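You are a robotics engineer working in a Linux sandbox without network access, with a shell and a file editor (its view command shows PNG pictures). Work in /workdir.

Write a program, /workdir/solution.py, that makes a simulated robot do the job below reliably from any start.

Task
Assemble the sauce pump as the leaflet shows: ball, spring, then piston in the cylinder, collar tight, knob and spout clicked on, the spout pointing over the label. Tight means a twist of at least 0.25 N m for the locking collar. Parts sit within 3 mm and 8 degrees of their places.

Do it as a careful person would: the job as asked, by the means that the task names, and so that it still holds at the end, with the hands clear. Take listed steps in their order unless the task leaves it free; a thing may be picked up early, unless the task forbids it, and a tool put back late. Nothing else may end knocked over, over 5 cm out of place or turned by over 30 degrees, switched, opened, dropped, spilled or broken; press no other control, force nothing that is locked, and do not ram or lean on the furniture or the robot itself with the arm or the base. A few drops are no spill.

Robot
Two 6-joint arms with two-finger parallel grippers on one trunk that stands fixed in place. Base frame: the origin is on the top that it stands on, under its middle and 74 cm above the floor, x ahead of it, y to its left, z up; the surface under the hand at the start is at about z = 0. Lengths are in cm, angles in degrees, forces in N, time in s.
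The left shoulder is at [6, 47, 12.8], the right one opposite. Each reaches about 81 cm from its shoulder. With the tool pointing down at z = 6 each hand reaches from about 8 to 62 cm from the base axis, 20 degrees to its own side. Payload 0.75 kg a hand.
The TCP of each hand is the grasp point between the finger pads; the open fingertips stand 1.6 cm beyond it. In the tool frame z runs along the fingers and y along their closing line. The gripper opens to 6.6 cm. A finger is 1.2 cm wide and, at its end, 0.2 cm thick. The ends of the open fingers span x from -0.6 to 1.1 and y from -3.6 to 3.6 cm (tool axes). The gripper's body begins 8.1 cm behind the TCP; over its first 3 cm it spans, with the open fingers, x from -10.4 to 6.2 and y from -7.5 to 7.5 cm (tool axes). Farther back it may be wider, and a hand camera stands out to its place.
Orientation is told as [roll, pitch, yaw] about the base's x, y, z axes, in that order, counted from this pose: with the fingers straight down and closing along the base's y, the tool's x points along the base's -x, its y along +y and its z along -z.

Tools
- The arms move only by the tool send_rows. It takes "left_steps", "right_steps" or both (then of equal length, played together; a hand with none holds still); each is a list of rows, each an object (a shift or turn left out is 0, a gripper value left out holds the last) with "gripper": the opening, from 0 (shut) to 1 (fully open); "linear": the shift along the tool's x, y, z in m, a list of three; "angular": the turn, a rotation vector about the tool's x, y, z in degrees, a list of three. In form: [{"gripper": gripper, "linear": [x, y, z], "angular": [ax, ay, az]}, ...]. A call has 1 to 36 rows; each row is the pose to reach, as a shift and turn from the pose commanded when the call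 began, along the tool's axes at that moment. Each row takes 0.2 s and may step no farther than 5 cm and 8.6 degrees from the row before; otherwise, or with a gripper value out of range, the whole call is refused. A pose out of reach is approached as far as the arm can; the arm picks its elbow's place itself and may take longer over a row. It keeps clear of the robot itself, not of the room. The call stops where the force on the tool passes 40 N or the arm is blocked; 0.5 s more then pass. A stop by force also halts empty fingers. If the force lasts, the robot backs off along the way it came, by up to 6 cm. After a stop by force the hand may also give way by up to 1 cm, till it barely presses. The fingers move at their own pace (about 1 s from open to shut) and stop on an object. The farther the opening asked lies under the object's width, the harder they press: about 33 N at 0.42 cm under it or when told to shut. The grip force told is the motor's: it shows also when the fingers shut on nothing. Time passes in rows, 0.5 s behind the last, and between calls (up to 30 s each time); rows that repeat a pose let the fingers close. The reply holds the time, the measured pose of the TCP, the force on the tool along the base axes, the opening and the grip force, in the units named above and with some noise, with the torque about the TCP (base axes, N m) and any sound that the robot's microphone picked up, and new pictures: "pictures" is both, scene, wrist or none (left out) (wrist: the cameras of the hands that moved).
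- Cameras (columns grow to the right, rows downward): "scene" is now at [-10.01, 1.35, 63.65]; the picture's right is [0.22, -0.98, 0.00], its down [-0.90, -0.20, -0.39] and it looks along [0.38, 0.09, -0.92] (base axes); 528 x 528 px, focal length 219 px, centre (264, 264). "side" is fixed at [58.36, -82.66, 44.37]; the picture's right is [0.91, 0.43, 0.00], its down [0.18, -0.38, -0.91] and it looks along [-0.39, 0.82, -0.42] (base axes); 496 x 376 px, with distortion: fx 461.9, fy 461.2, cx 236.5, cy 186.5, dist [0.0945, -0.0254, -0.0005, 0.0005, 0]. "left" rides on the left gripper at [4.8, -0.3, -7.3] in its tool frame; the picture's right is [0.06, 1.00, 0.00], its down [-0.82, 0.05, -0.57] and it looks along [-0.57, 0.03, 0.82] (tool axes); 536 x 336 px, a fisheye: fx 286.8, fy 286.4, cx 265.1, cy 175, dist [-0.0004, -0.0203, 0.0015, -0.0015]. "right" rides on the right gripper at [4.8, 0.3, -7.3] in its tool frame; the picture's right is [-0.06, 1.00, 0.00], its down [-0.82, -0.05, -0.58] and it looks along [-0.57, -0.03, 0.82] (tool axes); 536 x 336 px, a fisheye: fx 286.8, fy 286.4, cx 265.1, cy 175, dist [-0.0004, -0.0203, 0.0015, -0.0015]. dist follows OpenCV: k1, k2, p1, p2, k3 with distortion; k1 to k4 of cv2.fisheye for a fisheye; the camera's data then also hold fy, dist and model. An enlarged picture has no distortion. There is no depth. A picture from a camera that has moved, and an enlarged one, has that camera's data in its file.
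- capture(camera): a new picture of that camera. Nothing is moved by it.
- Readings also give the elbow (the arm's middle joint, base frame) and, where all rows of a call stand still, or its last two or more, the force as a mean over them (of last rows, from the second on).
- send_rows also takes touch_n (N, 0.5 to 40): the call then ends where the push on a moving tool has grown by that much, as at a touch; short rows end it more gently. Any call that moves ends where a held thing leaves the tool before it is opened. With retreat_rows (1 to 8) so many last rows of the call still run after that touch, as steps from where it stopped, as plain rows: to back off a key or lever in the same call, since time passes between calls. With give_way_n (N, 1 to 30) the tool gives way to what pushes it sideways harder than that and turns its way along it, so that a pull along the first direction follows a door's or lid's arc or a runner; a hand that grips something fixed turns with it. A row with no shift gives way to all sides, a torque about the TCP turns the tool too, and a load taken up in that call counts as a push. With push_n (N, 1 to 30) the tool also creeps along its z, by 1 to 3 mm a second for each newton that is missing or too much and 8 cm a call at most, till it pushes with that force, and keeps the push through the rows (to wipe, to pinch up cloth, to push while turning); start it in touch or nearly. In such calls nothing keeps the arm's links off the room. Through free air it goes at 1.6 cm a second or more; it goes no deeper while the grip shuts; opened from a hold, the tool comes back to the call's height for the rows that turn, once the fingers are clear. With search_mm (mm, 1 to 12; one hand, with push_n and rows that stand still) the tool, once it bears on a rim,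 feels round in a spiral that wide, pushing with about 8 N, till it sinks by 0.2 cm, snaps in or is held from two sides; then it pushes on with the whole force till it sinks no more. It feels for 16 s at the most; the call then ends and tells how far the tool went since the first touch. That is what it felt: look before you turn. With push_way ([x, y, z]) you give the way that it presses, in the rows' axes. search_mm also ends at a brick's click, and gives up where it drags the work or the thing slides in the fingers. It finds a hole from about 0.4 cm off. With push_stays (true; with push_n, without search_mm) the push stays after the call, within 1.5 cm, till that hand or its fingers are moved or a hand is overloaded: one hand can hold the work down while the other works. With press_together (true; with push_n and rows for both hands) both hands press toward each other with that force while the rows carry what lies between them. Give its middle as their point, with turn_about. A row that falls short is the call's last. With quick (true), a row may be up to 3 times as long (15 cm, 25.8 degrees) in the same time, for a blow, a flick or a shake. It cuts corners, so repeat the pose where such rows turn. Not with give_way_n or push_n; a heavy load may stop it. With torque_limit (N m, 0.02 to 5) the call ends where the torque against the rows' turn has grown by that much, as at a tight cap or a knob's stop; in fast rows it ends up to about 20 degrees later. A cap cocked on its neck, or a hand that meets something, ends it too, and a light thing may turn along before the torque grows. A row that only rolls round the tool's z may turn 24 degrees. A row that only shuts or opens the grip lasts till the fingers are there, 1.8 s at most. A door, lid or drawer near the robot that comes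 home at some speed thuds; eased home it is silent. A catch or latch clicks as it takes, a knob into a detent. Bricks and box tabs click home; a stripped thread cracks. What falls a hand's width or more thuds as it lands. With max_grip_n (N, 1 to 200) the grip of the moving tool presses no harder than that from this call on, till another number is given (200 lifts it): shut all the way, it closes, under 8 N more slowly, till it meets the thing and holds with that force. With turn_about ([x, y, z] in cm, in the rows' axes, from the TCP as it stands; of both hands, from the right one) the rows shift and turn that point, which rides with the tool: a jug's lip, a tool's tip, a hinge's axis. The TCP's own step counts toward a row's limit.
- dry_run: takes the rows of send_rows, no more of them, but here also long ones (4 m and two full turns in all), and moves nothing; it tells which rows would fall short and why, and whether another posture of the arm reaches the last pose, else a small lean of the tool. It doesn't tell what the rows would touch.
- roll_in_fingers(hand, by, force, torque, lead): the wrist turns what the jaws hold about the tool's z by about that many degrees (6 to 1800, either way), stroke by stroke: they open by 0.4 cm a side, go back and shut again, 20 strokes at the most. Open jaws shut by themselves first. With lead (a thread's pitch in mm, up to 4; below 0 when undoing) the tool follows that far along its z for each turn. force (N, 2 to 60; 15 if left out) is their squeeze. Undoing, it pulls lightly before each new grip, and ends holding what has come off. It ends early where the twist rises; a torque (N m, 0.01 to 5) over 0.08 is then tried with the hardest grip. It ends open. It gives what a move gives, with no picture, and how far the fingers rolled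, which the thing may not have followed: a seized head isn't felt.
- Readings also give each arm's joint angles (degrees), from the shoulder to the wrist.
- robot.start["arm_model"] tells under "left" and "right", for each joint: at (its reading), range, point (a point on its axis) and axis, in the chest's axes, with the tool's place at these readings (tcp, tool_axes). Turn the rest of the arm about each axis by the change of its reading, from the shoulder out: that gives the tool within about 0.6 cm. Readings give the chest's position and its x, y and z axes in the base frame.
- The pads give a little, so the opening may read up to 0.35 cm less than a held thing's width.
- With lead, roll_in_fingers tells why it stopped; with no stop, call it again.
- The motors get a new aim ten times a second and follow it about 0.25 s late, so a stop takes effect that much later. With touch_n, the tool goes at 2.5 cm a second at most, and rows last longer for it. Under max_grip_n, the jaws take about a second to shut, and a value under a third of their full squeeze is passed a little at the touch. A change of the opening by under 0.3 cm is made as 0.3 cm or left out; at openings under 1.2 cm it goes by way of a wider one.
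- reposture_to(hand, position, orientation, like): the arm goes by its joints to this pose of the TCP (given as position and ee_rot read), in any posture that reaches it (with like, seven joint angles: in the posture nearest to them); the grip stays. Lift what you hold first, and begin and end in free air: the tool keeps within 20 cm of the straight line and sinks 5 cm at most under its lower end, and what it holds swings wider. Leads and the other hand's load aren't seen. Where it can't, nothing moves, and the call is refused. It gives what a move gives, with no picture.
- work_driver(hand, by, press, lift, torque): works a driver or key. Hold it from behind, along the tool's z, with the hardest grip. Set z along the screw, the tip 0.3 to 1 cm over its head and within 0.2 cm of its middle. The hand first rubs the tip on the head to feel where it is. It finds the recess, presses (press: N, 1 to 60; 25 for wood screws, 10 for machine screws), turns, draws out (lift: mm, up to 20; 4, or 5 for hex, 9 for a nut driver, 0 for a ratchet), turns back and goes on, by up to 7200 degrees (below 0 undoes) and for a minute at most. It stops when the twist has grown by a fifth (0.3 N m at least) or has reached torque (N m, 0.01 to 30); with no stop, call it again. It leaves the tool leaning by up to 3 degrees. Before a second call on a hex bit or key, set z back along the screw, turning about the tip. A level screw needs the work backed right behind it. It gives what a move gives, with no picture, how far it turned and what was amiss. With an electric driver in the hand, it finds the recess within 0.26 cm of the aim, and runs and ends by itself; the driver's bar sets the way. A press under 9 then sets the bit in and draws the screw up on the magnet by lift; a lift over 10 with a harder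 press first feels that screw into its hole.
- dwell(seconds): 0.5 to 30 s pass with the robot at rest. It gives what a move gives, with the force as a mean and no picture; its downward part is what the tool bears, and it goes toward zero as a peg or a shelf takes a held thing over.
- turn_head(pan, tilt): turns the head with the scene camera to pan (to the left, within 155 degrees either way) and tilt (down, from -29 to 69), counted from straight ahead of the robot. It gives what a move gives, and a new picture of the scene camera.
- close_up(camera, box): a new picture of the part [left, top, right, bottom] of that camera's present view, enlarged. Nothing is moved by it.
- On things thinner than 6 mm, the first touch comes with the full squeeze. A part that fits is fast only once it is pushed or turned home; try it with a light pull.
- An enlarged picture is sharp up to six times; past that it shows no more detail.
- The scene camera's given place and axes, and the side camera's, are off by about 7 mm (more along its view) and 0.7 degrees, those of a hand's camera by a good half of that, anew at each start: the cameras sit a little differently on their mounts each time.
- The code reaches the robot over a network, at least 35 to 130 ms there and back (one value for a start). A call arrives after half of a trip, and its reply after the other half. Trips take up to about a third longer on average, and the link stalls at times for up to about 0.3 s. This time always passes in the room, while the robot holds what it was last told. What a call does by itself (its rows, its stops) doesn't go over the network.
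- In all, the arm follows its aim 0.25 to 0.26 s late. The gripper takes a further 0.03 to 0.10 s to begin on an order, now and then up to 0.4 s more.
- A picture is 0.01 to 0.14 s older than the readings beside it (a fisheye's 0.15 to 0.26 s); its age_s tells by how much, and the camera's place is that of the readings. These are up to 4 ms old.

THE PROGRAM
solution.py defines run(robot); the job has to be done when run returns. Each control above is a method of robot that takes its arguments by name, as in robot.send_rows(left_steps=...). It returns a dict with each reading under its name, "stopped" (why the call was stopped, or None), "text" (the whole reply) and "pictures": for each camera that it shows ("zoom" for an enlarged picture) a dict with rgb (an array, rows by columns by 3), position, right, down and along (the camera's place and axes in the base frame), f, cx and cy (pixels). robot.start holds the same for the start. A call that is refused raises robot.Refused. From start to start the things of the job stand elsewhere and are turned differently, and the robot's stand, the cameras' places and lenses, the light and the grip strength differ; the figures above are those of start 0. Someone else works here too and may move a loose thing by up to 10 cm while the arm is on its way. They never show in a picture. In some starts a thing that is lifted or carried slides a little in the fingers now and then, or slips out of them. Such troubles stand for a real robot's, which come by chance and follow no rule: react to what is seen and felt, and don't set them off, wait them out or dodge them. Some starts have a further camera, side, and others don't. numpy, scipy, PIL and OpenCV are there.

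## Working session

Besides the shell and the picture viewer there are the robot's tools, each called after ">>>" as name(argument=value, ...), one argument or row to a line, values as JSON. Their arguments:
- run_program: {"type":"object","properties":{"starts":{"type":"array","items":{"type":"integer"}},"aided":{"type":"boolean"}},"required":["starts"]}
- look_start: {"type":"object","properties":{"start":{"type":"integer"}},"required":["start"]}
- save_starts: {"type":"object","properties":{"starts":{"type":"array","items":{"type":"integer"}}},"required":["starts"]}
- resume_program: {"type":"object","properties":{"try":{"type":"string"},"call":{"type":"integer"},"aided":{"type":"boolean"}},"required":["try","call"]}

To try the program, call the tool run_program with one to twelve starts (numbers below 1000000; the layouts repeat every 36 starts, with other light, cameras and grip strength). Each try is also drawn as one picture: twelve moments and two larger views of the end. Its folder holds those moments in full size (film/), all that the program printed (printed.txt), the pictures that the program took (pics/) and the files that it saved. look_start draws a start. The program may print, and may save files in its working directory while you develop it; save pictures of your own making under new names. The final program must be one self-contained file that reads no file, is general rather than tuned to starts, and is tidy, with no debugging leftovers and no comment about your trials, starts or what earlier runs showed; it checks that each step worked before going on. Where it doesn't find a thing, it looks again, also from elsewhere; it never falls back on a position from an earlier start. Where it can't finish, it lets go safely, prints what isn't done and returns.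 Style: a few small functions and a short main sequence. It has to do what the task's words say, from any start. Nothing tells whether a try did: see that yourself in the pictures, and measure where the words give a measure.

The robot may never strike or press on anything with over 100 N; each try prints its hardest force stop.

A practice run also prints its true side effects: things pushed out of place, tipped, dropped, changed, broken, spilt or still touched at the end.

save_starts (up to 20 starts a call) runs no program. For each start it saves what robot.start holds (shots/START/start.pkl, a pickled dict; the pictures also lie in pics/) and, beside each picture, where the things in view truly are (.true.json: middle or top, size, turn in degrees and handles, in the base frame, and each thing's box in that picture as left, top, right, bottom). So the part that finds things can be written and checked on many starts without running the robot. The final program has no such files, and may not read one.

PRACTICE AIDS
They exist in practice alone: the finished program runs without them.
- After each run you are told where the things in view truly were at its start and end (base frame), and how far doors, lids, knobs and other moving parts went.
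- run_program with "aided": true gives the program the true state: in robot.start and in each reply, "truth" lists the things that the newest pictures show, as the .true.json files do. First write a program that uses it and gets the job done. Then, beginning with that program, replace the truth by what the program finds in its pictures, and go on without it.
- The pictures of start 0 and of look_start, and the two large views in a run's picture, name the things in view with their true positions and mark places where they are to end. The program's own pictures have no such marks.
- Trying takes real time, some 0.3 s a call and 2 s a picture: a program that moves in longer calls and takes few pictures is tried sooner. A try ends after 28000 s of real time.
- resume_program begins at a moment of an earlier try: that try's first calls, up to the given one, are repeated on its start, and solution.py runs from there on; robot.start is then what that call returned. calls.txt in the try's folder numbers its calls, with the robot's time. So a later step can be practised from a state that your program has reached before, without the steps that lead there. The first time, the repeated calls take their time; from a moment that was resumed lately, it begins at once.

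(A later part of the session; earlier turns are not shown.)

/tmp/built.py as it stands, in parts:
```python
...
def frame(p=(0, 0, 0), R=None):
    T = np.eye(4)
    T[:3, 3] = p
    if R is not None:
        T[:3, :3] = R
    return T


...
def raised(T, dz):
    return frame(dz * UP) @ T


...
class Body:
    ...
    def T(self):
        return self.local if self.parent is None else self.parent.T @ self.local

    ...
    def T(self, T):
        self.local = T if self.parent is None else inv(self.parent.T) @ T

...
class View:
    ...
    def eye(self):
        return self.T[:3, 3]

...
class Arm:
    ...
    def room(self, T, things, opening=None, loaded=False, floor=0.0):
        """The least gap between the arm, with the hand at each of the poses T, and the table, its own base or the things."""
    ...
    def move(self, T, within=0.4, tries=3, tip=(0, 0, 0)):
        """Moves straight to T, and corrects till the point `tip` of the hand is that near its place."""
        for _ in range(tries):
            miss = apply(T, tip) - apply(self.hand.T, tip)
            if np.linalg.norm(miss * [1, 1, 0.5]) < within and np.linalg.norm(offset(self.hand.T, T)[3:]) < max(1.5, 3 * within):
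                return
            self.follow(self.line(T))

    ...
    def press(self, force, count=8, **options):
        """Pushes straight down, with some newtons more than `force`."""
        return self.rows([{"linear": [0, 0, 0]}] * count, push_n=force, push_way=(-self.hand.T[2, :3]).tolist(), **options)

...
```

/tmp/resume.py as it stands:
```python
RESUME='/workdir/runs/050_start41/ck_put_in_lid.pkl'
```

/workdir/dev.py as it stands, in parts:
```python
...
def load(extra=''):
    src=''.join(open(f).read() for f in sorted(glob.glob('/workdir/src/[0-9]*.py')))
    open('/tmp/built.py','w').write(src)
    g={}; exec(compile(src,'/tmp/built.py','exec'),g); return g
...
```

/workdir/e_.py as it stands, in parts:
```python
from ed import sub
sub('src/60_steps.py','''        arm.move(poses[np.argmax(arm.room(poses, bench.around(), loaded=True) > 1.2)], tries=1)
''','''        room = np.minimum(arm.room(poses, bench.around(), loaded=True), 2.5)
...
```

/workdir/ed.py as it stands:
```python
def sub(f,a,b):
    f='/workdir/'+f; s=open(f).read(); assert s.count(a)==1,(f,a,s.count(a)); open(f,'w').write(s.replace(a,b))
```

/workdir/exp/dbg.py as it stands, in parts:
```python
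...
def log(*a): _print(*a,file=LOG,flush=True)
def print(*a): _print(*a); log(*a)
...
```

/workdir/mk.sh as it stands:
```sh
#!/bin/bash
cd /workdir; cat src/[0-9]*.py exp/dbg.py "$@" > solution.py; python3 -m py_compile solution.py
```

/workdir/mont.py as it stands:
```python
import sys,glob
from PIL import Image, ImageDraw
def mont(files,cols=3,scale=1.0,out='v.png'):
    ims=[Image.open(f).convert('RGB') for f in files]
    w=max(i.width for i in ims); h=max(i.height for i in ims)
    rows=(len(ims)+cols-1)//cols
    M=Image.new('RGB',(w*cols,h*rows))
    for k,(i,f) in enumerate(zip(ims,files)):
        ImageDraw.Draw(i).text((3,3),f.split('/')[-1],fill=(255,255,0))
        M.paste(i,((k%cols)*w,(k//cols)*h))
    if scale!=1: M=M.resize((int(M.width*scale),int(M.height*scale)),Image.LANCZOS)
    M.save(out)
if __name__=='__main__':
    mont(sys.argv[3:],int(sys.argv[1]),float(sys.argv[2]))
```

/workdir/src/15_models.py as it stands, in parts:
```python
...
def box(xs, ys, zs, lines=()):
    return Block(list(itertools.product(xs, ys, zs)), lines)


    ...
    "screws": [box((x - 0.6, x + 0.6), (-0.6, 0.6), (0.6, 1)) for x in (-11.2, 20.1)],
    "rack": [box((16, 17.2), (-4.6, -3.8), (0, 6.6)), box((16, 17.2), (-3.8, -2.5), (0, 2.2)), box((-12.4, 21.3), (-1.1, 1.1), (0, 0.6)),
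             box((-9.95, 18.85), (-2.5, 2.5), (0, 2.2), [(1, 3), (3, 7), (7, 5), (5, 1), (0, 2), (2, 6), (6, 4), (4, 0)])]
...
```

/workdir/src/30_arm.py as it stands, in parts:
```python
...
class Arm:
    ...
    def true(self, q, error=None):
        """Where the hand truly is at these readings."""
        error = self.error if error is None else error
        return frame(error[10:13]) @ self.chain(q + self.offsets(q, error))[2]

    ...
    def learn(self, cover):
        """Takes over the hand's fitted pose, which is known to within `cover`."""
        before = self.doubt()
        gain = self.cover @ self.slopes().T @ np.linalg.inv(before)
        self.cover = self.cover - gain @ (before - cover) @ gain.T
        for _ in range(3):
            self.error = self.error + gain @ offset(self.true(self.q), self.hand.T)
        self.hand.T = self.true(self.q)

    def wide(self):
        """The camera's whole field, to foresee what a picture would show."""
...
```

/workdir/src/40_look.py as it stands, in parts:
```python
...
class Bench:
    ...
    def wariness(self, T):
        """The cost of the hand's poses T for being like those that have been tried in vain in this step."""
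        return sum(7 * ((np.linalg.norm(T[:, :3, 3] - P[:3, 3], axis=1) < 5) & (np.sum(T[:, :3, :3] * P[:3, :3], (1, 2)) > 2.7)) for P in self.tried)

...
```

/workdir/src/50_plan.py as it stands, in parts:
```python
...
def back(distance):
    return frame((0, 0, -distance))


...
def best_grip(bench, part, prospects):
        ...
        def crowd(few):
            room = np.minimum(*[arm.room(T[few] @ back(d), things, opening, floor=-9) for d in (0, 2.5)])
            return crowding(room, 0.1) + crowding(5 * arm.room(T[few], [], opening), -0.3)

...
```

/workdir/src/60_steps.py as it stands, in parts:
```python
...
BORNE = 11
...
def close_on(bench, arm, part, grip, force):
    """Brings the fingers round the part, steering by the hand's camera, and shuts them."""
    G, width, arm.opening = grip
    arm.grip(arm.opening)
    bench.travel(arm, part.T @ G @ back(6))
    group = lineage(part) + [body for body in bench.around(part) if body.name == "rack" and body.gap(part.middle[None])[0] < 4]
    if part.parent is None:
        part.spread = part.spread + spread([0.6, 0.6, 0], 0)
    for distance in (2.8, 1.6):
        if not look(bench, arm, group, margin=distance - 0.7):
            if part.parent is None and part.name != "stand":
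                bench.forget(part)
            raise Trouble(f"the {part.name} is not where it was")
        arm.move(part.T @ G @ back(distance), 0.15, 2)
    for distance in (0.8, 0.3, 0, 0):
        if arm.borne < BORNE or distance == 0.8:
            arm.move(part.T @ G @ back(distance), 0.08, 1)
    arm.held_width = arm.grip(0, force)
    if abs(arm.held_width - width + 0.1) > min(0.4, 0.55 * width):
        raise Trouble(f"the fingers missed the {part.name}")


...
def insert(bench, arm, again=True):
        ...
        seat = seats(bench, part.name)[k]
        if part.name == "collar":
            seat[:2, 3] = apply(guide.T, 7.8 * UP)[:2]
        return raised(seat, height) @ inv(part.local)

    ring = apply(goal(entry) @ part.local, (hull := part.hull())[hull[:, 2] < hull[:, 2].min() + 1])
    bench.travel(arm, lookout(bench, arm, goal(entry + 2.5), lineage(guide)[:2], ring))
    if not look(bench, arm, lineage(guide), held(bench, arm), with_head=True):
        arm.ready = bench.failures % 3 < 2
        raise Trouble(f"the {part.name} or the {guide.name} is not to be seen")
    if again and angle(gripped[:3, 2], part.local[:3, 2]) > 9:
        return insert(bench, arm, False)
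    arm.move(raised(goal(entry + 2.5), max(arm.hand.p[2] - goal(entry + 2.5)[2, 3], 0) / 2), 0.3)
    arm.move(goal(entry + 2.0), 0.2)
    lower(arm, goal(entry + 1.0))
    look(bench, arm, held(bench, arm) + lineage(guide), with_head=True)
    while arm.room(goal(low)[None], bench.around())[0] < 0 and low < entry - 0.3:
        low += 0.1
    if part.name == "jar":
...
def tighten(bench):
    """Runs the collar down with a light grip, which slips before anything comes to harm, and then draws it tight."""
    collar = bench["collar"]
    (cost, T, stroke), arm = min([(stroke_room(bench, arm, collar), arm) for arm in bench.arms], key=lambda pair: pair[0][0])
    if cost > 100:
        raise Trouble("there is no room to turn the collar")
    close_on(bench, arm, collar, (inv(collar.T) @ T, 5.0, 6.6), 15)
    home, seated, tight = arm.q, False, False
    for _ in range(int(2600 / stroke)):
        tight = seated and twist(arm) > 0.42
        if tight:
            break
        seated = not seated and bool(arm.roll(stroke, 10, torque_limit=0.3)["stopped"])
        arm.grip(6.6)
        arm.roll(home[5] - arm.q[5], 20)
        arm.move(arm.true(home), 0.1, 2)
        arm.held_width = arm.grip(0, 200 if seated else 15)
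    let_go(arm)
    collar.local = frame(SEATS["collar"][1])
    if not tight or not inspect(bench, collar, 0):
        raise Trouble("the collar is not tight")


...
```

View /workdir/v.png

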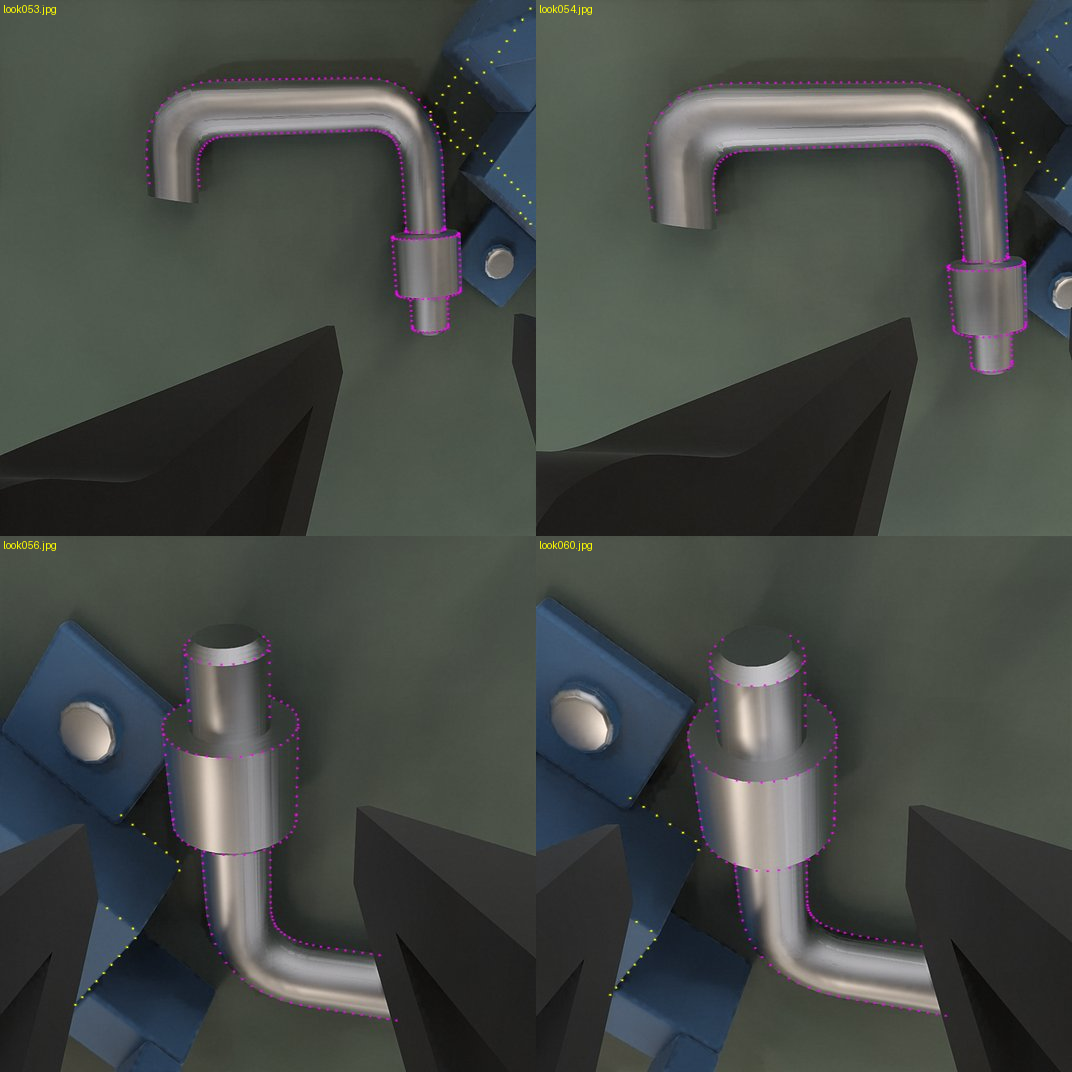

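```bash
cd /workdir && python - <<'E'
from ed import sub
sub('src/50_plan.py','''            room = np.minimum(*[arm.room(T[few] @ back(d), things, opening, floor=-9) for d in (0, 2.5)])''',
'''            room = np.min([arm.room(T[few] @ back(d), things, gap, floor=-9) for d, gap in ((2.5, opening), (0, opening), (0, width))], 0)''')
sub('src/15_models.py','box((-12.4, 21.3), (-1.1, 1.1), (0, 0.6))','box((-12.4, 21.3), (-1.1, 1.1), (0, 0.9))')
sub('src/60_steps.py','''        if arm.borne < BORNE or distance == 0.8:
            arm.move(part.T @ G @ back(distance), 0.08, 1)
''','''        T = part.T @ G @ back(distance)
        if arm.borne < BORNE or distance == 0.8:
            arm.move(raised(T, max(-0.06 - arm.room(T[None], [])[0], 0)), 0.08, 1)
''')
sub('src/60_steps.py','''        if tight:
            break
        seated =''','''        if tight:
            break
        arm.press(1, 3)
        seated =''')
E
for r in 127 128; do grep -v "^\s*File\|raise\|~~~\|Traceback\|step(b\|travel\.\|^$\|run_path\|^    [a-z#]" runs/056_start$r/log.txt | grep -B7 -A7 -m2 "^Trouble" | sed 's/hand\[[^]]*\]//' | cut -c1-420; echo; grep -m1 survey runs/056_start$r/log.txt; echo; done
```

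```text
 look19 #151 close_on l ok  lid:0.85/207[-0.97 -0.24 -0.05]t0/0
 look20 #166 insert l ok  jar:0.53/413[-1.46 -0.12 -0.  ]t0/0 stand:0.57/251[-1.37 -0.22 -0.06]t0/0 lid:0.80/338[-1.73 -0.21  0.26]t16/16
 look21 #170 insert l ok  jar:0.51/433[-1.48 -0.19 -0.  ]t0/0 stand:0.67/281[-1.39 -0.28 -0.05]t0/0 lid:0.79/373[-1.37 -0.3   0.03]t1/1
 look22 #177 insert l ok  lid:0.79/369[-1.46 -0.21  0.12]t0/1 jar:0.51/109[-1.49 -0.22 -0.  ]t0/0 stand:0.57/229[-1.41 -0.31 -0.06]t0/0
 look23 #193 inspect l ok  lid:0.85/280[-1.51 -0.33  0.29]t1/0 jar:0.95/49[-1.53 -0.37 -0.  ]t0/0 stand:0.57/128[-1.48 -0.45 -0.06]t0/0
  inspect lid True [0.08 0.08 0.  ] -179.8 lid[36.5, 12.4, 10.9]y90.0t0
== put_in_lid True call 193 pics 40 clock 314.8 cpu 43 lid[36.5, 12.4, 10.9]y90.0t0
Trouble: no hand gets at the cylinder.
  survey # 211 leaflet:0.51[-1.8 -0.4 -0.1] rack:0.84 stand:0.44[-1.5 -0.4 -0.1] knob:0.74[-1.6 -0.6 -0.1] collar:0.73[-1.6 -0.9 -0. ] cylinder:0.71[-2.  -0.1 -0. ] spring:0.65[-1.7 -0.3 -0.1] piston:0.66[-1.9 -0.   0. ] ball:0.48[-1.9 -0.1  0. ] spout:0.49[-1.8 -0.2 -0. ]
Trouble: no hand gets at the cylinder.
  survey # 227 leaflet:0.51[-1.8 -0.4 -0.1] rack:0.84 stand:0.44[-1.5 -0.4 -0.1] knob:0.75[-1.6 -0.6 -0.1] collar:0.69[-1.6 -0.9 -0. ] cylinder:0.71[-2.  -0.1 -0. ] spring:0.64[-1.7 -0.3 -0.1] piston:0.71[-1.9 -0.   0. ] ball:0.49[-1.9 -0.1  0. ] spout:0.48[-1.8 -0.2 -0. ]
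  all_round #243 cylinder True views 5 [-1.6  -0.03  0.01]t0/0
  pick cylinder right seat cost 11.1 w3.6 lean 50 [ 11.  13. 117.  -2. 101.  -4.]
 look24 #248 close_on r ok  cylinder:0.82/351[-1.55 -0.04  0.08]t1/0
 look25 #251 close_on r ok  cylinder:0.82/339[-1.52 -0.04  0.05]t1/0
 look26 #267 insert r ok  lid:0.75/421[-1.49 -0.28  0.02]t0/0 jar:0.87/46[-1.57 -0.28 -0.  ]t0/0 stand:0.62/252[-1.52 -0.35 -0.06]t0/0 cylinder:0.80/542[-1.48 -0.22  0.02]t1/1
 look27 #272 insert r ok  cylinder:0.80/544[-1.41 -0.21 -0.05]t0/0 lid:0.71/319[-1.5  -0.3   0.01]t0/0 jar:0.88/46[-1.6  -0.3  -0.01]t0/0 stand:0.55/245[-1.55 -0.36 -0.06]t0/0

  survey # 16 leaflet:0.51[-1.8 -0.4 -0.1] rack:0.84 jar:0.55[-1.6 -0.1  0. ] lid:0.73[-1.2 -0.3 -0.1] stand:0.44[-1.8 -0.4 -0.1] knob:0.73[-1.6 -0.4 -0.1] collar:0.70[-1.6 -0.9 -0. ] cylinder:0.72[-2.  -0.1 -0. ] spring:0.65[-1.7 -0.3 -0.1] piston:0.71[-1.9 -0.   0. ] ball:0.47[-1.9 -0.1  0. ] spout:0.49[-1.8 -0.2 -0. ]

 look11 #99 inspect l ok  jar:0.52/220[-0.64 -0.49  0.05]t0/0 stand:0.53/169[-0.71 -0.5  -0.05]t0/0
  inspect jar True [ 0.07 -0.06  0.  ] -179.9 jar[24.6, -5.7, 5.7]y142.0t0
== put_in_jar True call 99 pics 25 clock 183.4 cpu 48 jar[24.6, -5.7, 5.7]y142.0t0
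  pick lid left seat cost 4.7 w3.74 lean 20 [-63.  22. 108.   2.  67.   8.]
 look12 #103 close_on l ok  lid:0.80/234[-1.15 -0.61 -0.06]t0/0
 look13 #105 close_on l ok  lid:0.81/218[-1.02 -0.58 -0.09]t0/0
 look14 #118 insert l FAIL  jar:0.20/85[-0.63 -0.52  0.  ]t0/0 stand:0.30/108[-0.71 -0.5  -0.05]t0/0 lid:0.77/337[-0.97 -0.64 -0.13]t1/1
Trouble: the lid or the jar is not to be seen.
  survey # 137 leaflet:0.60[-0.7 -0.2 -0.1] rack:0.73 stand:0.32[-0.7 -0.5 -0. ] knob:0.72[-1.3 -0.8 -0.1] collar:0.67[-1.3 -0.9 -0. ] cylinder:0.54[-1.  -0.3 -0. ] spring:0.60[-0.9 -0.5 -0.1] piston:0.60[-1.  -0.5  0. ] ball:0.63[-0.9 -0.4 -0. ] spout:0.46[-0.7 -0.6 -0. ]
 look15 #144 insert l FAIL  jar:0.34/83[-0.63 -0.52  0.  ]t0/0 stand:0.37/86[-0.71 -0.5  -0.05]t0/0 lid:0.76/338[-0.89 -0.62 -0.25]t1/1
Trouble: the lid or the jar is not to be seen.
  survey # 163 leaflet:0.60[-0.7 -0.2 -0.1] rack:0.73 stand:0.32[-0.7 -0.5 -0. ] knob:0.72[-1.3 -0.8 -0.1] collar:0.66[-1.3 -0.9 -0. ] cylinder:0.55[-1.  -0.3 -0. ] spring:0.62[-0.9 -0.5 -0.1] piston:0.59[-1.  -0.5  0. ] ball:0.67[-0.9 -0.4 -0. ] spout:0.45[-0.7 -0.6 -0. ]
 look16 #170 insert l ok  jar:0.35/83[-0.7  -0.61  0.  ]t0/0 stand:0.36/78[-0.79 -0.56 -0.05]t0/0 lid:0.76/337[-0.76 -0.55  0.03]t1/0
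 look17 #176 insert l ok  lid:0.73/362[-0.82 -0.58  0.1 ]t1/0 jar:0.41/128[-0.71 -0.63 -0.  ]t0/0 stand:0.59/205[-0.77 -0.61 -0.05]t0/0
 look18 #197 inspect l ok  lid:0.71/286[-0.49 -0.54  0.22]t1/0 jar:0.61/107[-0.46 -0.52 -0.  ]t0/0 stand:0.65/223[-0.62 -0.58 -0.05]t0/0
  inspect lid True [-0.11 -0.01  0.  ] -179.9 lid[24.4, -5.7, 10.9]y143.0t0
== put_in_lid True call 197 pics 52 clock 329.1 cpu 63 lid[24.4, -5.7, 10.9]y143.0t0
  pick cylinder right seat cost 2.1 w3.6 lean 10 [ 29.  14.  99.   7.  59. -33.]

  survey # 16 leaflet:0.60[-0.6 -0.2 -0.1] rack:0.73 jar:0.53[-1.2 -0.6 -0. ] lid:0.72[-0.9 -0.7 -0.1] stand:0.32[-0.9 -0.6 -0.1] knob:0.72[-1.3 -0.8 -0.1] collar:0.65[-1.3 -0.9 -0. ] cylinder:0.55[-1.  -0.3 -0. ] spring:0.60[-0.9 -0.6 -0.2] piston:0.59[-1.  -0.5  0. ] ball:0.63[-0.9 -0.4 -0. ] spout:0.43[-0.7 -0.6 -0. ]
```

```bash
cd /workdir && cat src/40_look.py; python mont.py 2 1 runs/056_start128/look014.jpg runs/056_start128/head014.jpg runs/056_start128/look016.jpg runs/056_start128/head016.jpg
```

```text
# ---------------------------------------------------------------- looking with the hands

SIGHT = unit([-0.34, 0, 0.94])
FOUND = {"lid": 0.5, "knob": 0.5, "cylinder": 0.45, "collar": 0.45, "piston": 0.42, "spring": 0.27, "ball": 0.2}

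# Thin, shiny or ringed parts are easily taken for other edges, so they are fitted from several guesses.
GUESSES = {"cylinder": 2, "collar": 2, "knob": 2, "piston": 4, "spring": 4, "spout": 14}


class Bench:
    """The robot, and what it knows of the things before it."""

    def __init__(self, robot):
        self.robot, self.arms, self.things = robot, [Arm(robot, name) for name in ("left", "right")], {}
        self.head, self.scene = None, None
        self.fixtures = [Body("post", [drum(6, 3), Tube([(0, 0, 0), (-12, 0, 45)], 3.5)], np.eye(4))]
        plate = Block([turn(z=a) @ [10.8, y, z] for a in range(0, 360, 90) for y in (-4.5, 4.5) for z in (0, 1.2)])
        self.fixtures += [Body("foot", [plate, drum(7.5, 15), box((-20, 0), (-6, 6), (0, 10))], frame(arm.shoulder * [1, 1, 0])) for arm in self.arms]
        self.fitted, self.failures, self.tried, self.phantoms = ["stand"], 0, [], []

    def __getitem__(self, name):
        if name not in self.things:
            raise Trouble(f"the {name} is not to be found")
        return self.things[name]

    def forget(self, body):
        """Gives up a thing that a close look did not bear out."""
        self.phantoms.append(self.things.pop(body.name))

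    def wariness(self, T):
        """The cost of the hand's poses T for being like those that have been tried in vain in this step."""
        return sum(7 * ((np.linalg.norm(T[:, :3, 3] - P[:3, 3], axis=1) < 5) & (np.sum(T[:, :3, :3] * P[:3, :3], (1, 2)) > 2.7)) for P in self.tried)

    def partner(self, arm):
        return self.arms[arm is self.arms[0]]

    def around(self, *but):
        """All that stands in the way."""
        loads = [arm.load for arm in self.arms]
        return [body for body in (*self.things.values(), *self.fixtures) if body not in but and body not in loads]

    def pump(self):
        """The stand, and the parts that have been put into it."""
        return [body for body in self.things.values() if lineage(body)[-1].name == "stand"]

    def near(self, arm, bodies):
        """What may hide the bodies from the arm's camera."""
        P = np.vstack([body.corners() for body in bodies])
        return [arm.hand] + [body for body in (*self.things.values(), self.partner(arm).hand) if body.gap(P).min() < 10]

    def park(self, arm):
        rest = np.array([25.0 * arm.side, -10, 95, 0, 95, arm.q[5]])
        if np.abs(arm.q - rest).max() > 5:
            arm.travel(arm.true(np.r_[rest[:5], np.clip(rest[5], -90, 90)]), self.around() + [self.partner(arm).bulk()], 3)

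    def rest(self):
        for arm in self.arms:
            self.park(arm)

    def travel(self, arm, T, within=0.8):
        other = self.partner(arm)
        if other.side * other.q[0] < 15 and not other.load:
            self.park(other)
        arm.travel(T, self.around() + [other.bulk()] + [other.load] * bool(other.load), within)


def lineage(body):
    return [] if body is None else [body] + lineage(body.parent)


def fit_from(guess, views, groups, others, before):
    """Fits the groups to the views, from the poses `before`.  Each guess gives the small parts another start."""
    bodies, free, rng = sum(groups, []), list(before), np.random.default_rng(guess)
    for node in free:
        node.local = before[node]
    jolted = [group[0] for group in groups if guess > 1 and group[0].name in SMALL]
    jolt = np.hstack([1.5 * (node in jolted) * np.linalg.cholesky(node.spread) @ rng.standard_normal(6) for node in free])
    nudge_all(free, jolt)
    for view, group in itertools.product(views, groups):
        if group[-1].name in LARGE or view is views[0] and guess % 2 == 0:
            slide(view, group, bodies + others)
    return fit(views, bodies, others, moved=jolt)


def look(bench, arm, *groups, margin=1.0, with_head=False):
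    """Fits the hand and the groups of bodies to a new picture.  Nothing changes unless each group's first body is found."""
    bodies = sum(groups, [])
    others, wide = bench.near(arm, bodies), arm.wide()
    P = np.vstack([wide.trace(group[0], others)[0] for group in groups])
    if not len(P):
        return None
    views = [arm.view(np.vstack([P + margin * way for way in AXES]))]
    if with_head:
        picture = enlarged(bench.robot, "scene", bench.scene, np.vstack([body.corners() for body in bodies]))
        views.append(View(picture, Body("head", [], bench.head.T, spread([0.2, 0.2, 0.6], 0.1, bench.head.T[:3, :3])), np.eye(4)))
        others.append(arm.bulk())
    arm.hand.spread = arm.doubt()
    before, matches = {node: node.local for node in free_nodes(views, bodies)}, []
    for guess in range(max(GUESSES.get(group[0].name, 0) for group in groups)):
        fit_from(guess, views, groups, others, before)
        matches.append(sum(group[0].match for group in groups))
    cover = fit_from(int(np.argmax(matches or [0])), views, groups, others, before)
    if all(group[0].match > FOUND.get(group[0].name, 0.35) and group[0].seen > 12 for group in groups):
        arm.learn(cover[:6, :6])
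        return views[0]
    for node in before:
        node.local = before[node]
    return None


def look_at_fingers(arm):
    """Finds how the camera sits on the hand."""
    pictures, fits = (arm.lens, arm.robot.capture(camera=arm.name)["pictures"][arm.name]), []
    hand = Body("hand", finger_edges(arm.width), np.eye(4), step=0.15)
    for picture, depth in itertools.product(pictures, np.arange(-1.2, 1.3, 0.4)):
        lens = Body("lens", [], frame(depth * SIGHT), spread(0.4, 0.02))
        slide(View(picture, lens, arm.mount), [hand])
        fit([View(picture, lens, arm.mount) for picture in pictures], [hand])
        fits.append((hand.match, lens.p))
    arm.lens_shift = max(fits, key=lambda pair: pair[0])[1]


def postures(azimuths, tilts, leans=(0,)):
    """Turns of a hand that points down: about the vertical, about its closing line, and sideways."""
    a, t, s = np.array(list(itertools.product(azimuths, tilts, leans)), float).T
    return about(2, a) @ frame(R=TOOL_DOWN) @ about(1, t) @ about(0, s)


def slanted(*slants, azimuths=range(0, 360, 30)):
    """Directions at these angles from the vertical."""
    return np.array([turn(z=a) @ turn(y=s) @ UP for s in slants for a in (azimuths if s else (0,))])


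def cheapest(cost, extra, bound=np.inf):
    """The index with the least `cost + extra(indices)` under `bound`, and that sum; `extra` is only asked where it matters."""
    order, best = np.argsort(cost), (None, bound)
    for k in range(0, len(order), 40):
        some = order[k:k + 40]
        if not cost[some[0]] < best[1]:
            break
        total = cost[some] + extra(some)
        best = min(best, (some[total.argmin()], total.min()), key=lambda pair: pair[1])
    return best


def viewpoint(bench, arm, target, sides, distance):
    """The cost of seeing the point `target` with the hand's camera from one of the sides, and the hand's pose for it."""
    sides = np.array([side for side in sides if len(in_sight(target[None] + 9 * side, target + distance * side, bench.around()))]).reshape(-1, 3)
    turns = postures(range(0, 360, 15), range(-70, 41, 10), (-30, -15, 0, 15, 30))
    askew = 1 + turns[:, :3, :3] @ SIGHT @ sides.T
    i, j = np.nonzero(askew < 0.05)
    T = turns[i] @ frame(-arm.mount[:3, 3])
    T[:, :3, 3] += target + distance * sides[j]
    cost = arm.strain(T) + 60 * askew[i, j] + np.abs(arm.aim(T) - arm.q) @ [2, 2, 2, 1, 1, 1] / 100
    k, cost = cheapest(cost, lambda some: np.where(arm.room(T[some], bench.around(), loaded=True) > 3, 0, np.inf))
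    return cost, None if k is None else T[k]


def approach(bench, arms, target, sides, distance=25):
    """Takes the camera of one of the arms to where it sees the point `target`.  Returns that arm, or None."""
    (_, T), arm = min([(viewpoint(bench, arm, target, sides, distance), arm) for arm in arms], key=lambda pair: pair[0][0])
    if T is not None:
        bench.travel(arm, T)
        return arm
    return None


def lookout(bench, arm, T, hosts, ring):
    """A pose near T from which the camera, looking past the held part, best tells where the points `ring` of the hosts are."""
    shifts = np.array(list(itertools.product(*2 * [(-12, -8, -4.5, -2, 0, 2, 4.5, 8, 12)], (0, 3, 7))), float)
    poses = np.array([frame(shift) @ T for shift in shifts])
    fine = np.isfinite(arm.strain(poses)) & (arm.room(poses, bench.around(), loaded=True) > 1.2)
    cost = np.where(fine, 0.006 * np.linalg.norm(shifts, axis=1), np.inf)
    here, others, wide = arm.hand.T, bench.near(arm, hosts) + [arm.load], arm.wide()
    arm.hand.spread = spread(0.4, 1.0)
    free = free_nodes([wide], hosts)

    def doubt(k):
        arm.hand.T = poses[k]
        information = np.linalg.inv(arm.hand.spread)
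        for host in hosts:
            uv, _, scale, J, _ = motion(wide, host, others, free, 0.5)
            J = (J[:, :6] / scale)[wide.within(uv, 12)]
            information = information + J.T @ J / 0.25 ** 2
        moves = np.array([np.r_[way, np.radians(np.cross(p - arm.hand.p, way))] for p in ring for way in np.diag([1, 1, 0.4])])
        return np.sqrt(np.sum(moves @ np.linalg.inv(information) * moves) / len(ring))

    k = cheapest(cost, lambda some: np.array([doubt(k) if fine[k] else 0 for k in some]))[0]
    arm.hand.T = here
    return T if k is None else poses[k]


def get_bearings(bench, arm):
    """Teaches the arm where it truly is, by looks at the large things."""
    marks = [bench[name] for name in ("lid", "jar", "stand", "rack") if name in bench.things]
    count = 0
    for mark in sorted(marks, key=lambda mark: np.linalg.norm(mark.p - arm.shoulder)):
        if count < 3 and approach(bench, [arm], mark.middle, slanted(0, 20, 40 if count == 0 else 0)):
            count += bool(look(bench, arm, [mark], margin=3))
    if not count:
        raise Trouble(f"the {arm.name} hand's camera recognises nothing")


def find_label(bench):
    """Turns the stand's frame so that its label lies toward -y."""
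    stand, matches = bench["stand"], {}
    for yaw in (0, 180):
        label = Body("label", MODELS["label"], frame(R=turn(z=yaw)), spread(0.05, 0.5), stand, 0.15)
        sides = slanted(40, 55, azimuths=yaw_of(label.T) - 90 + np.arange(-45, 46, 15))
        arm = approach(bench, bench.arms, label.middle, sides, 26)
        view = arm and look(bench, arm, [stand], margin=2)
        if view:
            fit([view], [label], bench.near(arm, [label]), 0.3)
            matches[yaw] = label.match if label.seen > 60 else 0.42
            if label.match > 0.6 and label.seen > 60:
                break
    if not matches:
        bench.forget(stand)
    if all(abs(match - 0.42) < 0.05 for match in matches.values()):
        raise Trouble("the label is not to be seen")
    if matches.get(180, 0.42) > matches.get(0, 0.42):
        stand.T = stand.T @ about(2, 180)
```

View /workdir/v.png

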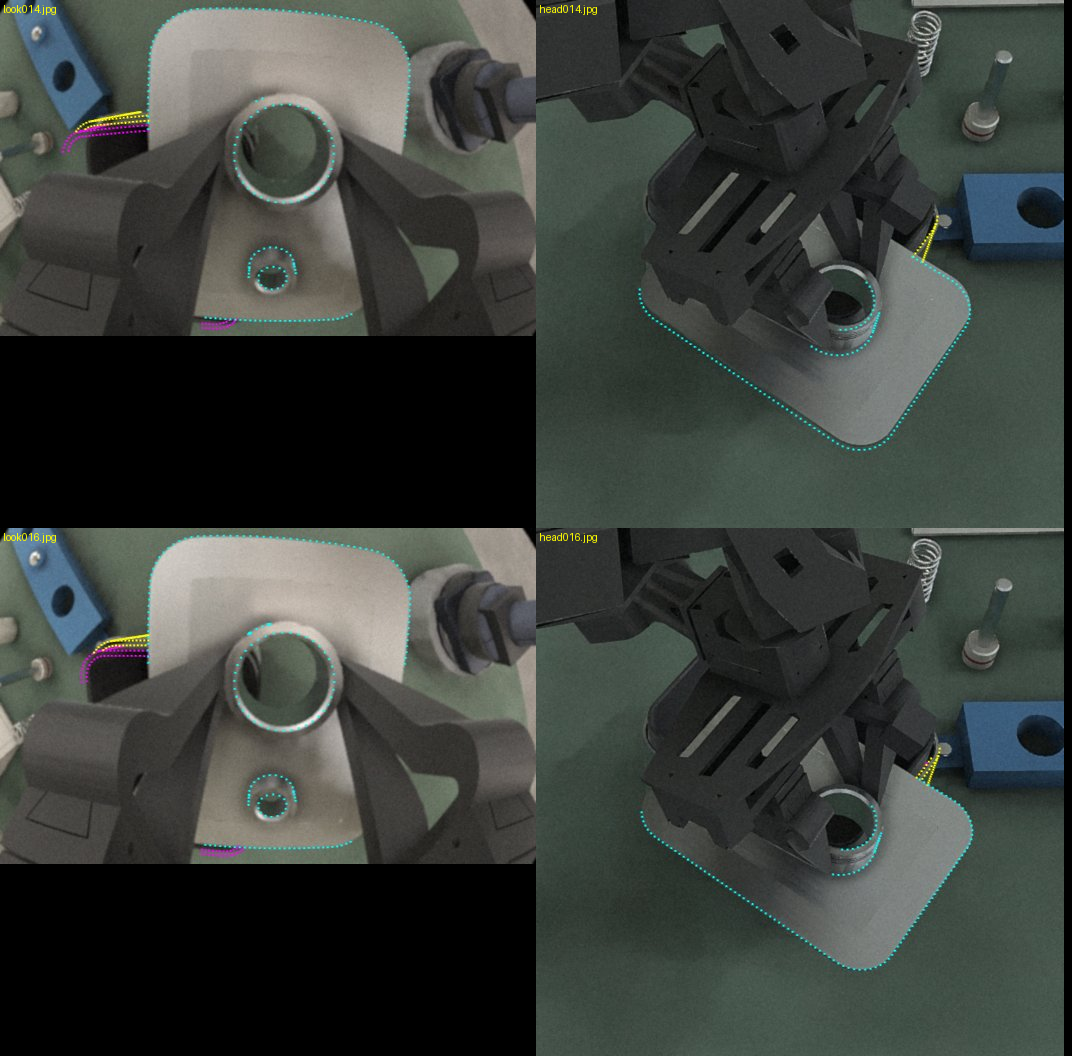

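```bash
cd /workdir && python - <<'E'
import pickle,glob,re,sys
from dev import *
for d in sorted(glob.glob('runs/056*')):
    k=pickle.load(open(d+'/ck_put_in_lid.pkl','rb')); L=open(d+'/log.txt').read()
    print(d[10:],[a['error'][10:13].round(1).tolist() for a in k['arms']],re.search(r'stand:[\d.]+(\[[^]]*\])',L).group(1))
E
grep -n "\.base\|fixtures" src/*.py exp/*.py | cut -c1-150
```

```text
tart126 [[1.1, 0.3, 0.1], [-1.1, 0.2, -0.1]] [ 0.1  0.3 -0.1]
tart127 [[-1.2, -0.2, -0.3], [-1.8, -0.1, 0.0]] [-1.8 -0.4 -0.1]
tart128 [[-0.2, -1.1, 0.1], [-0.9, -0.3, -0.1]] [-0.9 -0.6 -0.1]
tart129 [[0.2, 0.6, -0.2], [1.0, -0.2, 0.3]] [ 0.3  0.2 -0. ]
tart130 [[-0.6, -0.2, 0.1], [-0.1, -0.8, 0.1]] [-0.7 -0.6 -0.1]
tart131 [[-0.7, 0.2, 0.1], [-1.0, 0.5, -0.1]] [-0.8  0.3 -0.1]
tart135 [[0.0, -0.5, 0.0], [-1.2, -0.4, -0.2]] [ 0.  -0.7 -0. ]
tart137 [[-0.0, -0.6, 0.2], [-0.4, 0.2, -0.1]] [ 0.3 -0.3 -0. ]
tart142 [[-0.1, 0.9, -0.1], [-0.3, 1.0, -0.3]] [ 0.1  1.  -0.1]
tart143 [[0.6, 0.2, -0.1], [1.2, 0.8, -0.0]] [ 0.9  0.4 -0. ]
tart154 [[0.6, -0.0, 0.0], [-0.3, 0.0, 0.1]] [-0.5 -0.1 -0. ]
tart159 [[-0.1, 0.6, -0.2], [-0.1, 0.7, -0.2]] [ 1.2  0.5 -0. ]
src/30_arm.py:60:        self.base = Body("base", [drum(11, 11.5)], frame(self.shoulder * [1, 1, 0]))
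src/30_arm.py:121:        gap = np.min([P[:, 2] - floor] + [body.gap(P) for body in (*things, self.base) if body is not self.load], 0)
src/40_look.py:17:        self.fixtures = [Body("post", [drum(6, 3), Tube([(0, 0, 0), (-12, 0, 45)], 3.5)], np.eye(4))]
src/40_look.py:19:        self.fixtures += [Body("foot", [plate, drum(7.5, 15), box((-20, 0), (-6, 6), (0, 10))], frame(arm.shoulder * [1, 1, 0])) for
src/40_look.py:41:        return [body for body in (*self.things.values(), *self.fixtures) if body not in but and body not in loads]
src/45_survey.py:59:    finder, top = Finder(view, bench.fixtures + [arm.bulk() for arm in bench.arms]), bench.fitted[:3][-1]
exp/common.py:3:    bench.robot.turn_head(pan=0,tilt=60); keep=dict(bench.things); fx=list(bench.fixtures); from_truth(bench); keep[n]=bench[n]; bench
exp/dry.py:10:            if 1<T[2,3]<35 and T[2,2]<0.1 and T[0,3]>-3 and arm.room(T[None],bench.fixtures,3)[0]>0.5: break
```

```bash
cd /workdir && python - <<'E'
from ed import sub
sub('src/30_arm.py','''        self.hand.T = self.true(self.q)

    def wide''','''        self.hand.T, self.base.T = self.true(self.q), frame((self.shoulder + self.error[10:13]) * [1, 1, 0])

    def wide''')
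sub('src/40_look.py','''box((-20, 0), (-6, 6), (0, 10))], frame(arm.shoulder * [1, 1, 0])) for arm''','''box((-20, 0), (-6, 6), (0, 10))], np.eye(4), parent=arm.base) for arm''')
sub('src/40_look.py','''0.006 * np.linalg.norm(shifts, axis=1), np.inf)''','''0.006 * np.linalg.norm(shifts, axis=1) + 0.03 * bench.wariness(poses), np.inf)''')
sub('src/60_steps.py','''        arm.ready = bench.failures % 3 < 2
''','''        arm.ready = bench.failures % 3 < 2
        bench.tried.append(arm.hand.T)
''')
E
grep -n "class Body" -A32 src/10_shapes.py | head -60; cat rs.sh; grep -n "== put_in_collar" runs/056_start159/log.txt;  grep -n "== put_in_knob" runs/056_start130/log.txt; grep -n "== put_in_jar" runs/056_start128/log.txt
```

```text
#!/bin/bash
# build for a resume: rs.sh RUN TAG
cd /workdir; echo "RESUME='/workdir/runs/$1/ck_$2.pkl'" > /tmp/resume.py; shift; shift; ./mk.sh /tmp/resume.py "$@"
407:== put_in_collar True call 405 pics 71 clock 598.9 cpu 115 collar[23.2, -2.2, 13.6]y100.0t0
556:== put_in_knob True call 543 pics 88 clock 880.7 cpu 105 knob[23.1, 14.2, 18.1]y30.0t0
93:== put_in_jar True call 99 pics 25 clock 183.4 cpu 48 jar[24.6, -5.7, 5.7]y142.0t0
```

```bash
cd /workdir && ./rs.sh 056_start159 put_in_collar && echo ok
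```

```text
ok
```

>>> resume_program(
  try="056_start159",
  call=405,
  aided=true,
)

```text
start 159: the program ran to its end; ended at 1027 s after 217 calls; force stops 0; side effects: none; picture: runs/057_start159/film.png
truly, at the start (base frame, cm): sauce pump stand middle [18.0, -1.3, 4.3], turned -172.0 degrees; sauce jar middle [30.9, 16.1, 4.3], turned 178.0 degrees; pump lid middle [6.0, 17.4, 1.6], turned 116.0 degrees; pump cylinder middle [17.0, -39.9, 5.4], turned 14.0 degrees; valve ball middle [23.5, -23.0, 2.8], turned -90.0 degrees; pump spring middle [34.5, -5.7, 2.4], turned 95.0 degrees; pump piston middle [10.7, -16.3, 3.9], turned -125.0 degrees; locking collar middle [9.1, 34.0, 1.4], turned -13.0 degrees; plunger knob middle [46.2, 29.9, 1.4], turned -101.0 degrees; pump spout middle [16.2, -31.1, 0.9], turned 116.0 degrees; leaflet middle [52.9, -20.8, 13.3], turned -84.0 degrees
truly, at the end (base frame, cm): sauce pump stand middle [22.8, -0.5, 4.3], turned -172.0 degrees; sauce jar middle [22.8, -0.6, 5.7], turned -173.0 degrees; pump lid middle [22.8, -0.6, 10.9], turned -174.0 degrees; pump cylinder middle [23.0, -2.4, 8.2], turned -69.0 degrees; valve ball middle [23.0, -2.4, 4.0], turned -107.0 degrees; pump spring middle [23.0, -2.4, 7.6], turned 53.0 degrees; pump piston middle [23.0, -2.3, 13.9], turned 177.0 degrees; locking collar middle [23.0, -2.4, 12.8], turned 86.0 degrees; plunger knob middle [23.0, -2.3, 18.1], turned 161.0 degrees; pump spout middle [22.1, 5.9, 13.5], turned -173.0 degrees; tined rotor middle [26.0, 90.5, 6.1], turned -90.0 degrees
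The pump is assembled.
```

```bash
cd /workdir && sed '/== tighten/q' runs/057_start159/log.txt | grep -E "press|torque_limit|max_grip_n': 15|roll \{\} moved\[[^]]*-?[012]\.[0-9]* *\]" | sed 's/moved\[ *\S* \+\S* \+\(\S*\) \+\S* \+\S* \+\([^]]*\)\]/dz \1 a \2/' | cut -c1-130; ./rs.sh 056_start130 put_in_knob
```

```text
    #20 r grip {'max_grip_n': 15} dz 0.18 a 0.   z14.15 F[-1.4, -3.5, 1.8] Mz0.02 w4.91
    #21 r press {'push_n': 1} dz 0. a 0. z14.15 F[0.9, 2.9, 8.1] Mz-0.01 w4.91
    #22 r roll {'torque_limit': 0.3} dz -0.09 a -174.25 z14.07 F[2.9, 5.8, 7.8] Mz0.08 w4.91
    #26 r grip {'max_grip_n': 15} dz 0.12 a -0.   z14.42 F[3.8, 9.9, -0.2] Mz-0.01 w4.91
    #27 r press {'push_n': 1} dz -0. a -0.   z14.42 F[4.8, 12.5, 0.1] Mz-0.04 w4.91
    #28 r roll {'torque_limit': 0.3} dz 0.01 a -174.17 z14.43 F[3.8, 8.8, 0.7] Mz0.09 w4.91
    #30 r roll {} dz 0.04 a 172.38 z14.44 F[3.4, 7.5, -0.1] Mz-0.02 w6.61
    #33 r grip {'max_grip_n': 15} dz 0.08 a -0.1  z14.27 F[2.3, 6.7, -0.5] Mz-0.03 w4.84
    #34 r press {'push_n': 1} dz 0.01 a 0.   z14.28 F[2.3, 4.6, -0.2] Mz0.0 w4.84
    #35 r roll {'torque_limit': 0.3} dz -0.05 a -174.78 z14.23 F[4.3, 11.7, -0.7] Mz0.06 w4.84
    #38 r grip {'max_grip_n': 15} dz 0.02 a 0.6  z14.22 F[4.0, 10.5, 0.3] Mz-0.03 w4.9
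    #39 r press {'push_n': 1} dz -0.01 a -0.   z14.21 F[5.8, 15.7, 4.9] Mz0.02 w4.9
    #40 r roll {'torque_limit': 0.3} dz -0.11 a -173.97 z14.10 F[4.6, 14.0, 2.7] Mz0.06 w4.9
    #45 r grip {'max_grip_n': 15} dz 0.18 a -0.3  z14.00 F[2.3, 8.0, -0.8] Mz0.01 w4.91
    #46 r press {'push_n': 1} dz 0.01 a 0.1  z14.01 F[4.2, 13.9, -0.2] Mz0.01 w4.91
    #47 r roll {'torque_limit': 0.3} dz 0.01 a -174.39 z14.03 F[-0.4, 0.4, -0.9] Mz0.08 w4.91
    #52 r grip {'max_grip_n': 15} dz 0.03 a -0.5  z14.19 F[0.8, 0.3, 0.3] Mz-0.02 w4.88
    #53 r press {'push_n': 1} dz -0. a -0.1  z14.18 F[5.6, 11.7, 0.6] Mz-0.02 w4.88
    #54 r roll {'torque_limit': 0.3} dz -0.1 a -173.89 z14.08 F[-1.5, -2.3, -0.6] Mz0.11 w4.88
    #57 r grip {'max_grip_n': 15} dz 0.03 a 0.8  z14.20 F[0.8, 3.0, 0.1] Mz0.0 w4.84
    #58 r press {'push_n': 1} dz -0. a 0.   z14.20 F[3.7, 9.9, 1.9] Mz-0.01 w4.84
    #59 r roll {'torque_limit': 0.3} dz -0.06 a -174.38 z14.14 F[5.6, 11.6, 2.5] Mz0.04 w4.84
    #62 r grip {'max_grip_n': 15} dz 0.02 a 0.9  z14.13 F[3.9, 10.7, 1.9] Mz-0.02 w4.88
    #63 r press {'push_n': 1} dz -0.01 a 0.   z14.12 F[5.5, 12.4, 5.9] Mz-0.01 w4.88
    #64 r roll {'torque_limit': 0.3} dz 0.04 a -174.17 z14.16 F[-1.4, -2.4, 0.4] Mz0.03 w4.86
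    #67 r grip {'max_grip_n': 15} dz 0.01 a 0.3  z14.13 F[1.9, 5.3, 1.4] Mz0.0 w4.91
    #68 r press {'push_n': 1} dz 0. a -0.   z14.13 F[2.2, 6.4, 3.6] Mz-0.03 w4.91
    #69 r roll {'torque_limit': 0.3} dz -0.01 a -70.7  z14.13 F[3.6, 9.6, 7.0] Mz-0.22 w4.84
    #71 r roll {} dz 0. a 71.3  z14.09 F[-1.5, -4.2, -1.6] Mz0.03 w6.61
    #75 r roll {} dz 0.01 a -1.4  z13.68 F[2.5, 8.1, -0.3] Mz0.11 w4.82
    #76 r roll {} dz 0.01 a -0.7  z13.69 F[2.6, 6.2, 0.0] Mz0.41 w4.82
    #77 r roll {} dz 0.02 a -1.61 z13.71 F[-0.8, -1.8, -1.7] Mz0.49 w4.82
    #78 r roll {} dz 0.01 a -1.6  z13.72 F[3.1, 7.1, 0.6] Mz0.56 w4.82
```

>>> resume_program(
  try="056_start130",
  call=543,
  aided=true,
)

```text
start 130: the program ran to its end; ended at 1124 s after 120 calls; force stops 0; side effects: none; picture: runs/058_start130/film.png
truly, at the start (base frame, cm): sauce pump stand middle [23.6, 12.2, 4.3], turned 15.0 degrees; sauce jar middle [40.7, 18.8, 4.3], turned -179.0 degrees; pump lid middle [19.4, 31.2, 1.6], turned -50.0 degrees; pump cylinder middle [24.0, -9.9, 5.4], turned -13.0 degrees; valve ball middle [28.5, -18.0, 2.8], turned -90.0 degrees; pump spring middle [36.9, -21.4, 2.4], turned -117.0 degrees; pump piston middle [9.9, -33.1, 3.9], turned 50.0 degrees; locking collar middle [34.0, 38.2, 1.4], turned 122.0 degrees; plunger knob middle [42.6, 53.5, 1.4], turned 106.0 degrees; pump spout middle [23.5, -39.9, 0.9], turned 131.0 degrees; leaflet middle [54.4, -23.8, 13.3], turned -95.0 degrees
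truly, at the end (base frame, cm): sauce pump stand middle [23.6, 12.2, 4.3], turned 15.0 degrees; sauce jar middle [23.5, 12.3, 5.7], turned -167.0 degrees; pump lid middle [23.4, 12.4, 10.9], turned 12.0 degrees; pump cylinder middle [23.1, 14.1, 8.2], turned -35.0 degrees; valve ball middle [23.1, 14.1, 4.0], turned -13.0 degrees; pump spring middle [23.0, 14.2, 7.6], turned -122.0 degrees; pump piston middle [23.0, 14.2, 13.9], turned -87.0 degrees; locking collar middle [23.1, 14.1, 12.8], turned 3.0 degrees; plunger knob middle [23.0, 14.2, 18.1], turned 30.0 degrees; pump spout middle [24.9, 6.0, 13.5], turned 13.0 degrees
The pump is assembled.
```

```bash
cd /workdir && ./mk.sh
```

```text
(no output)
```

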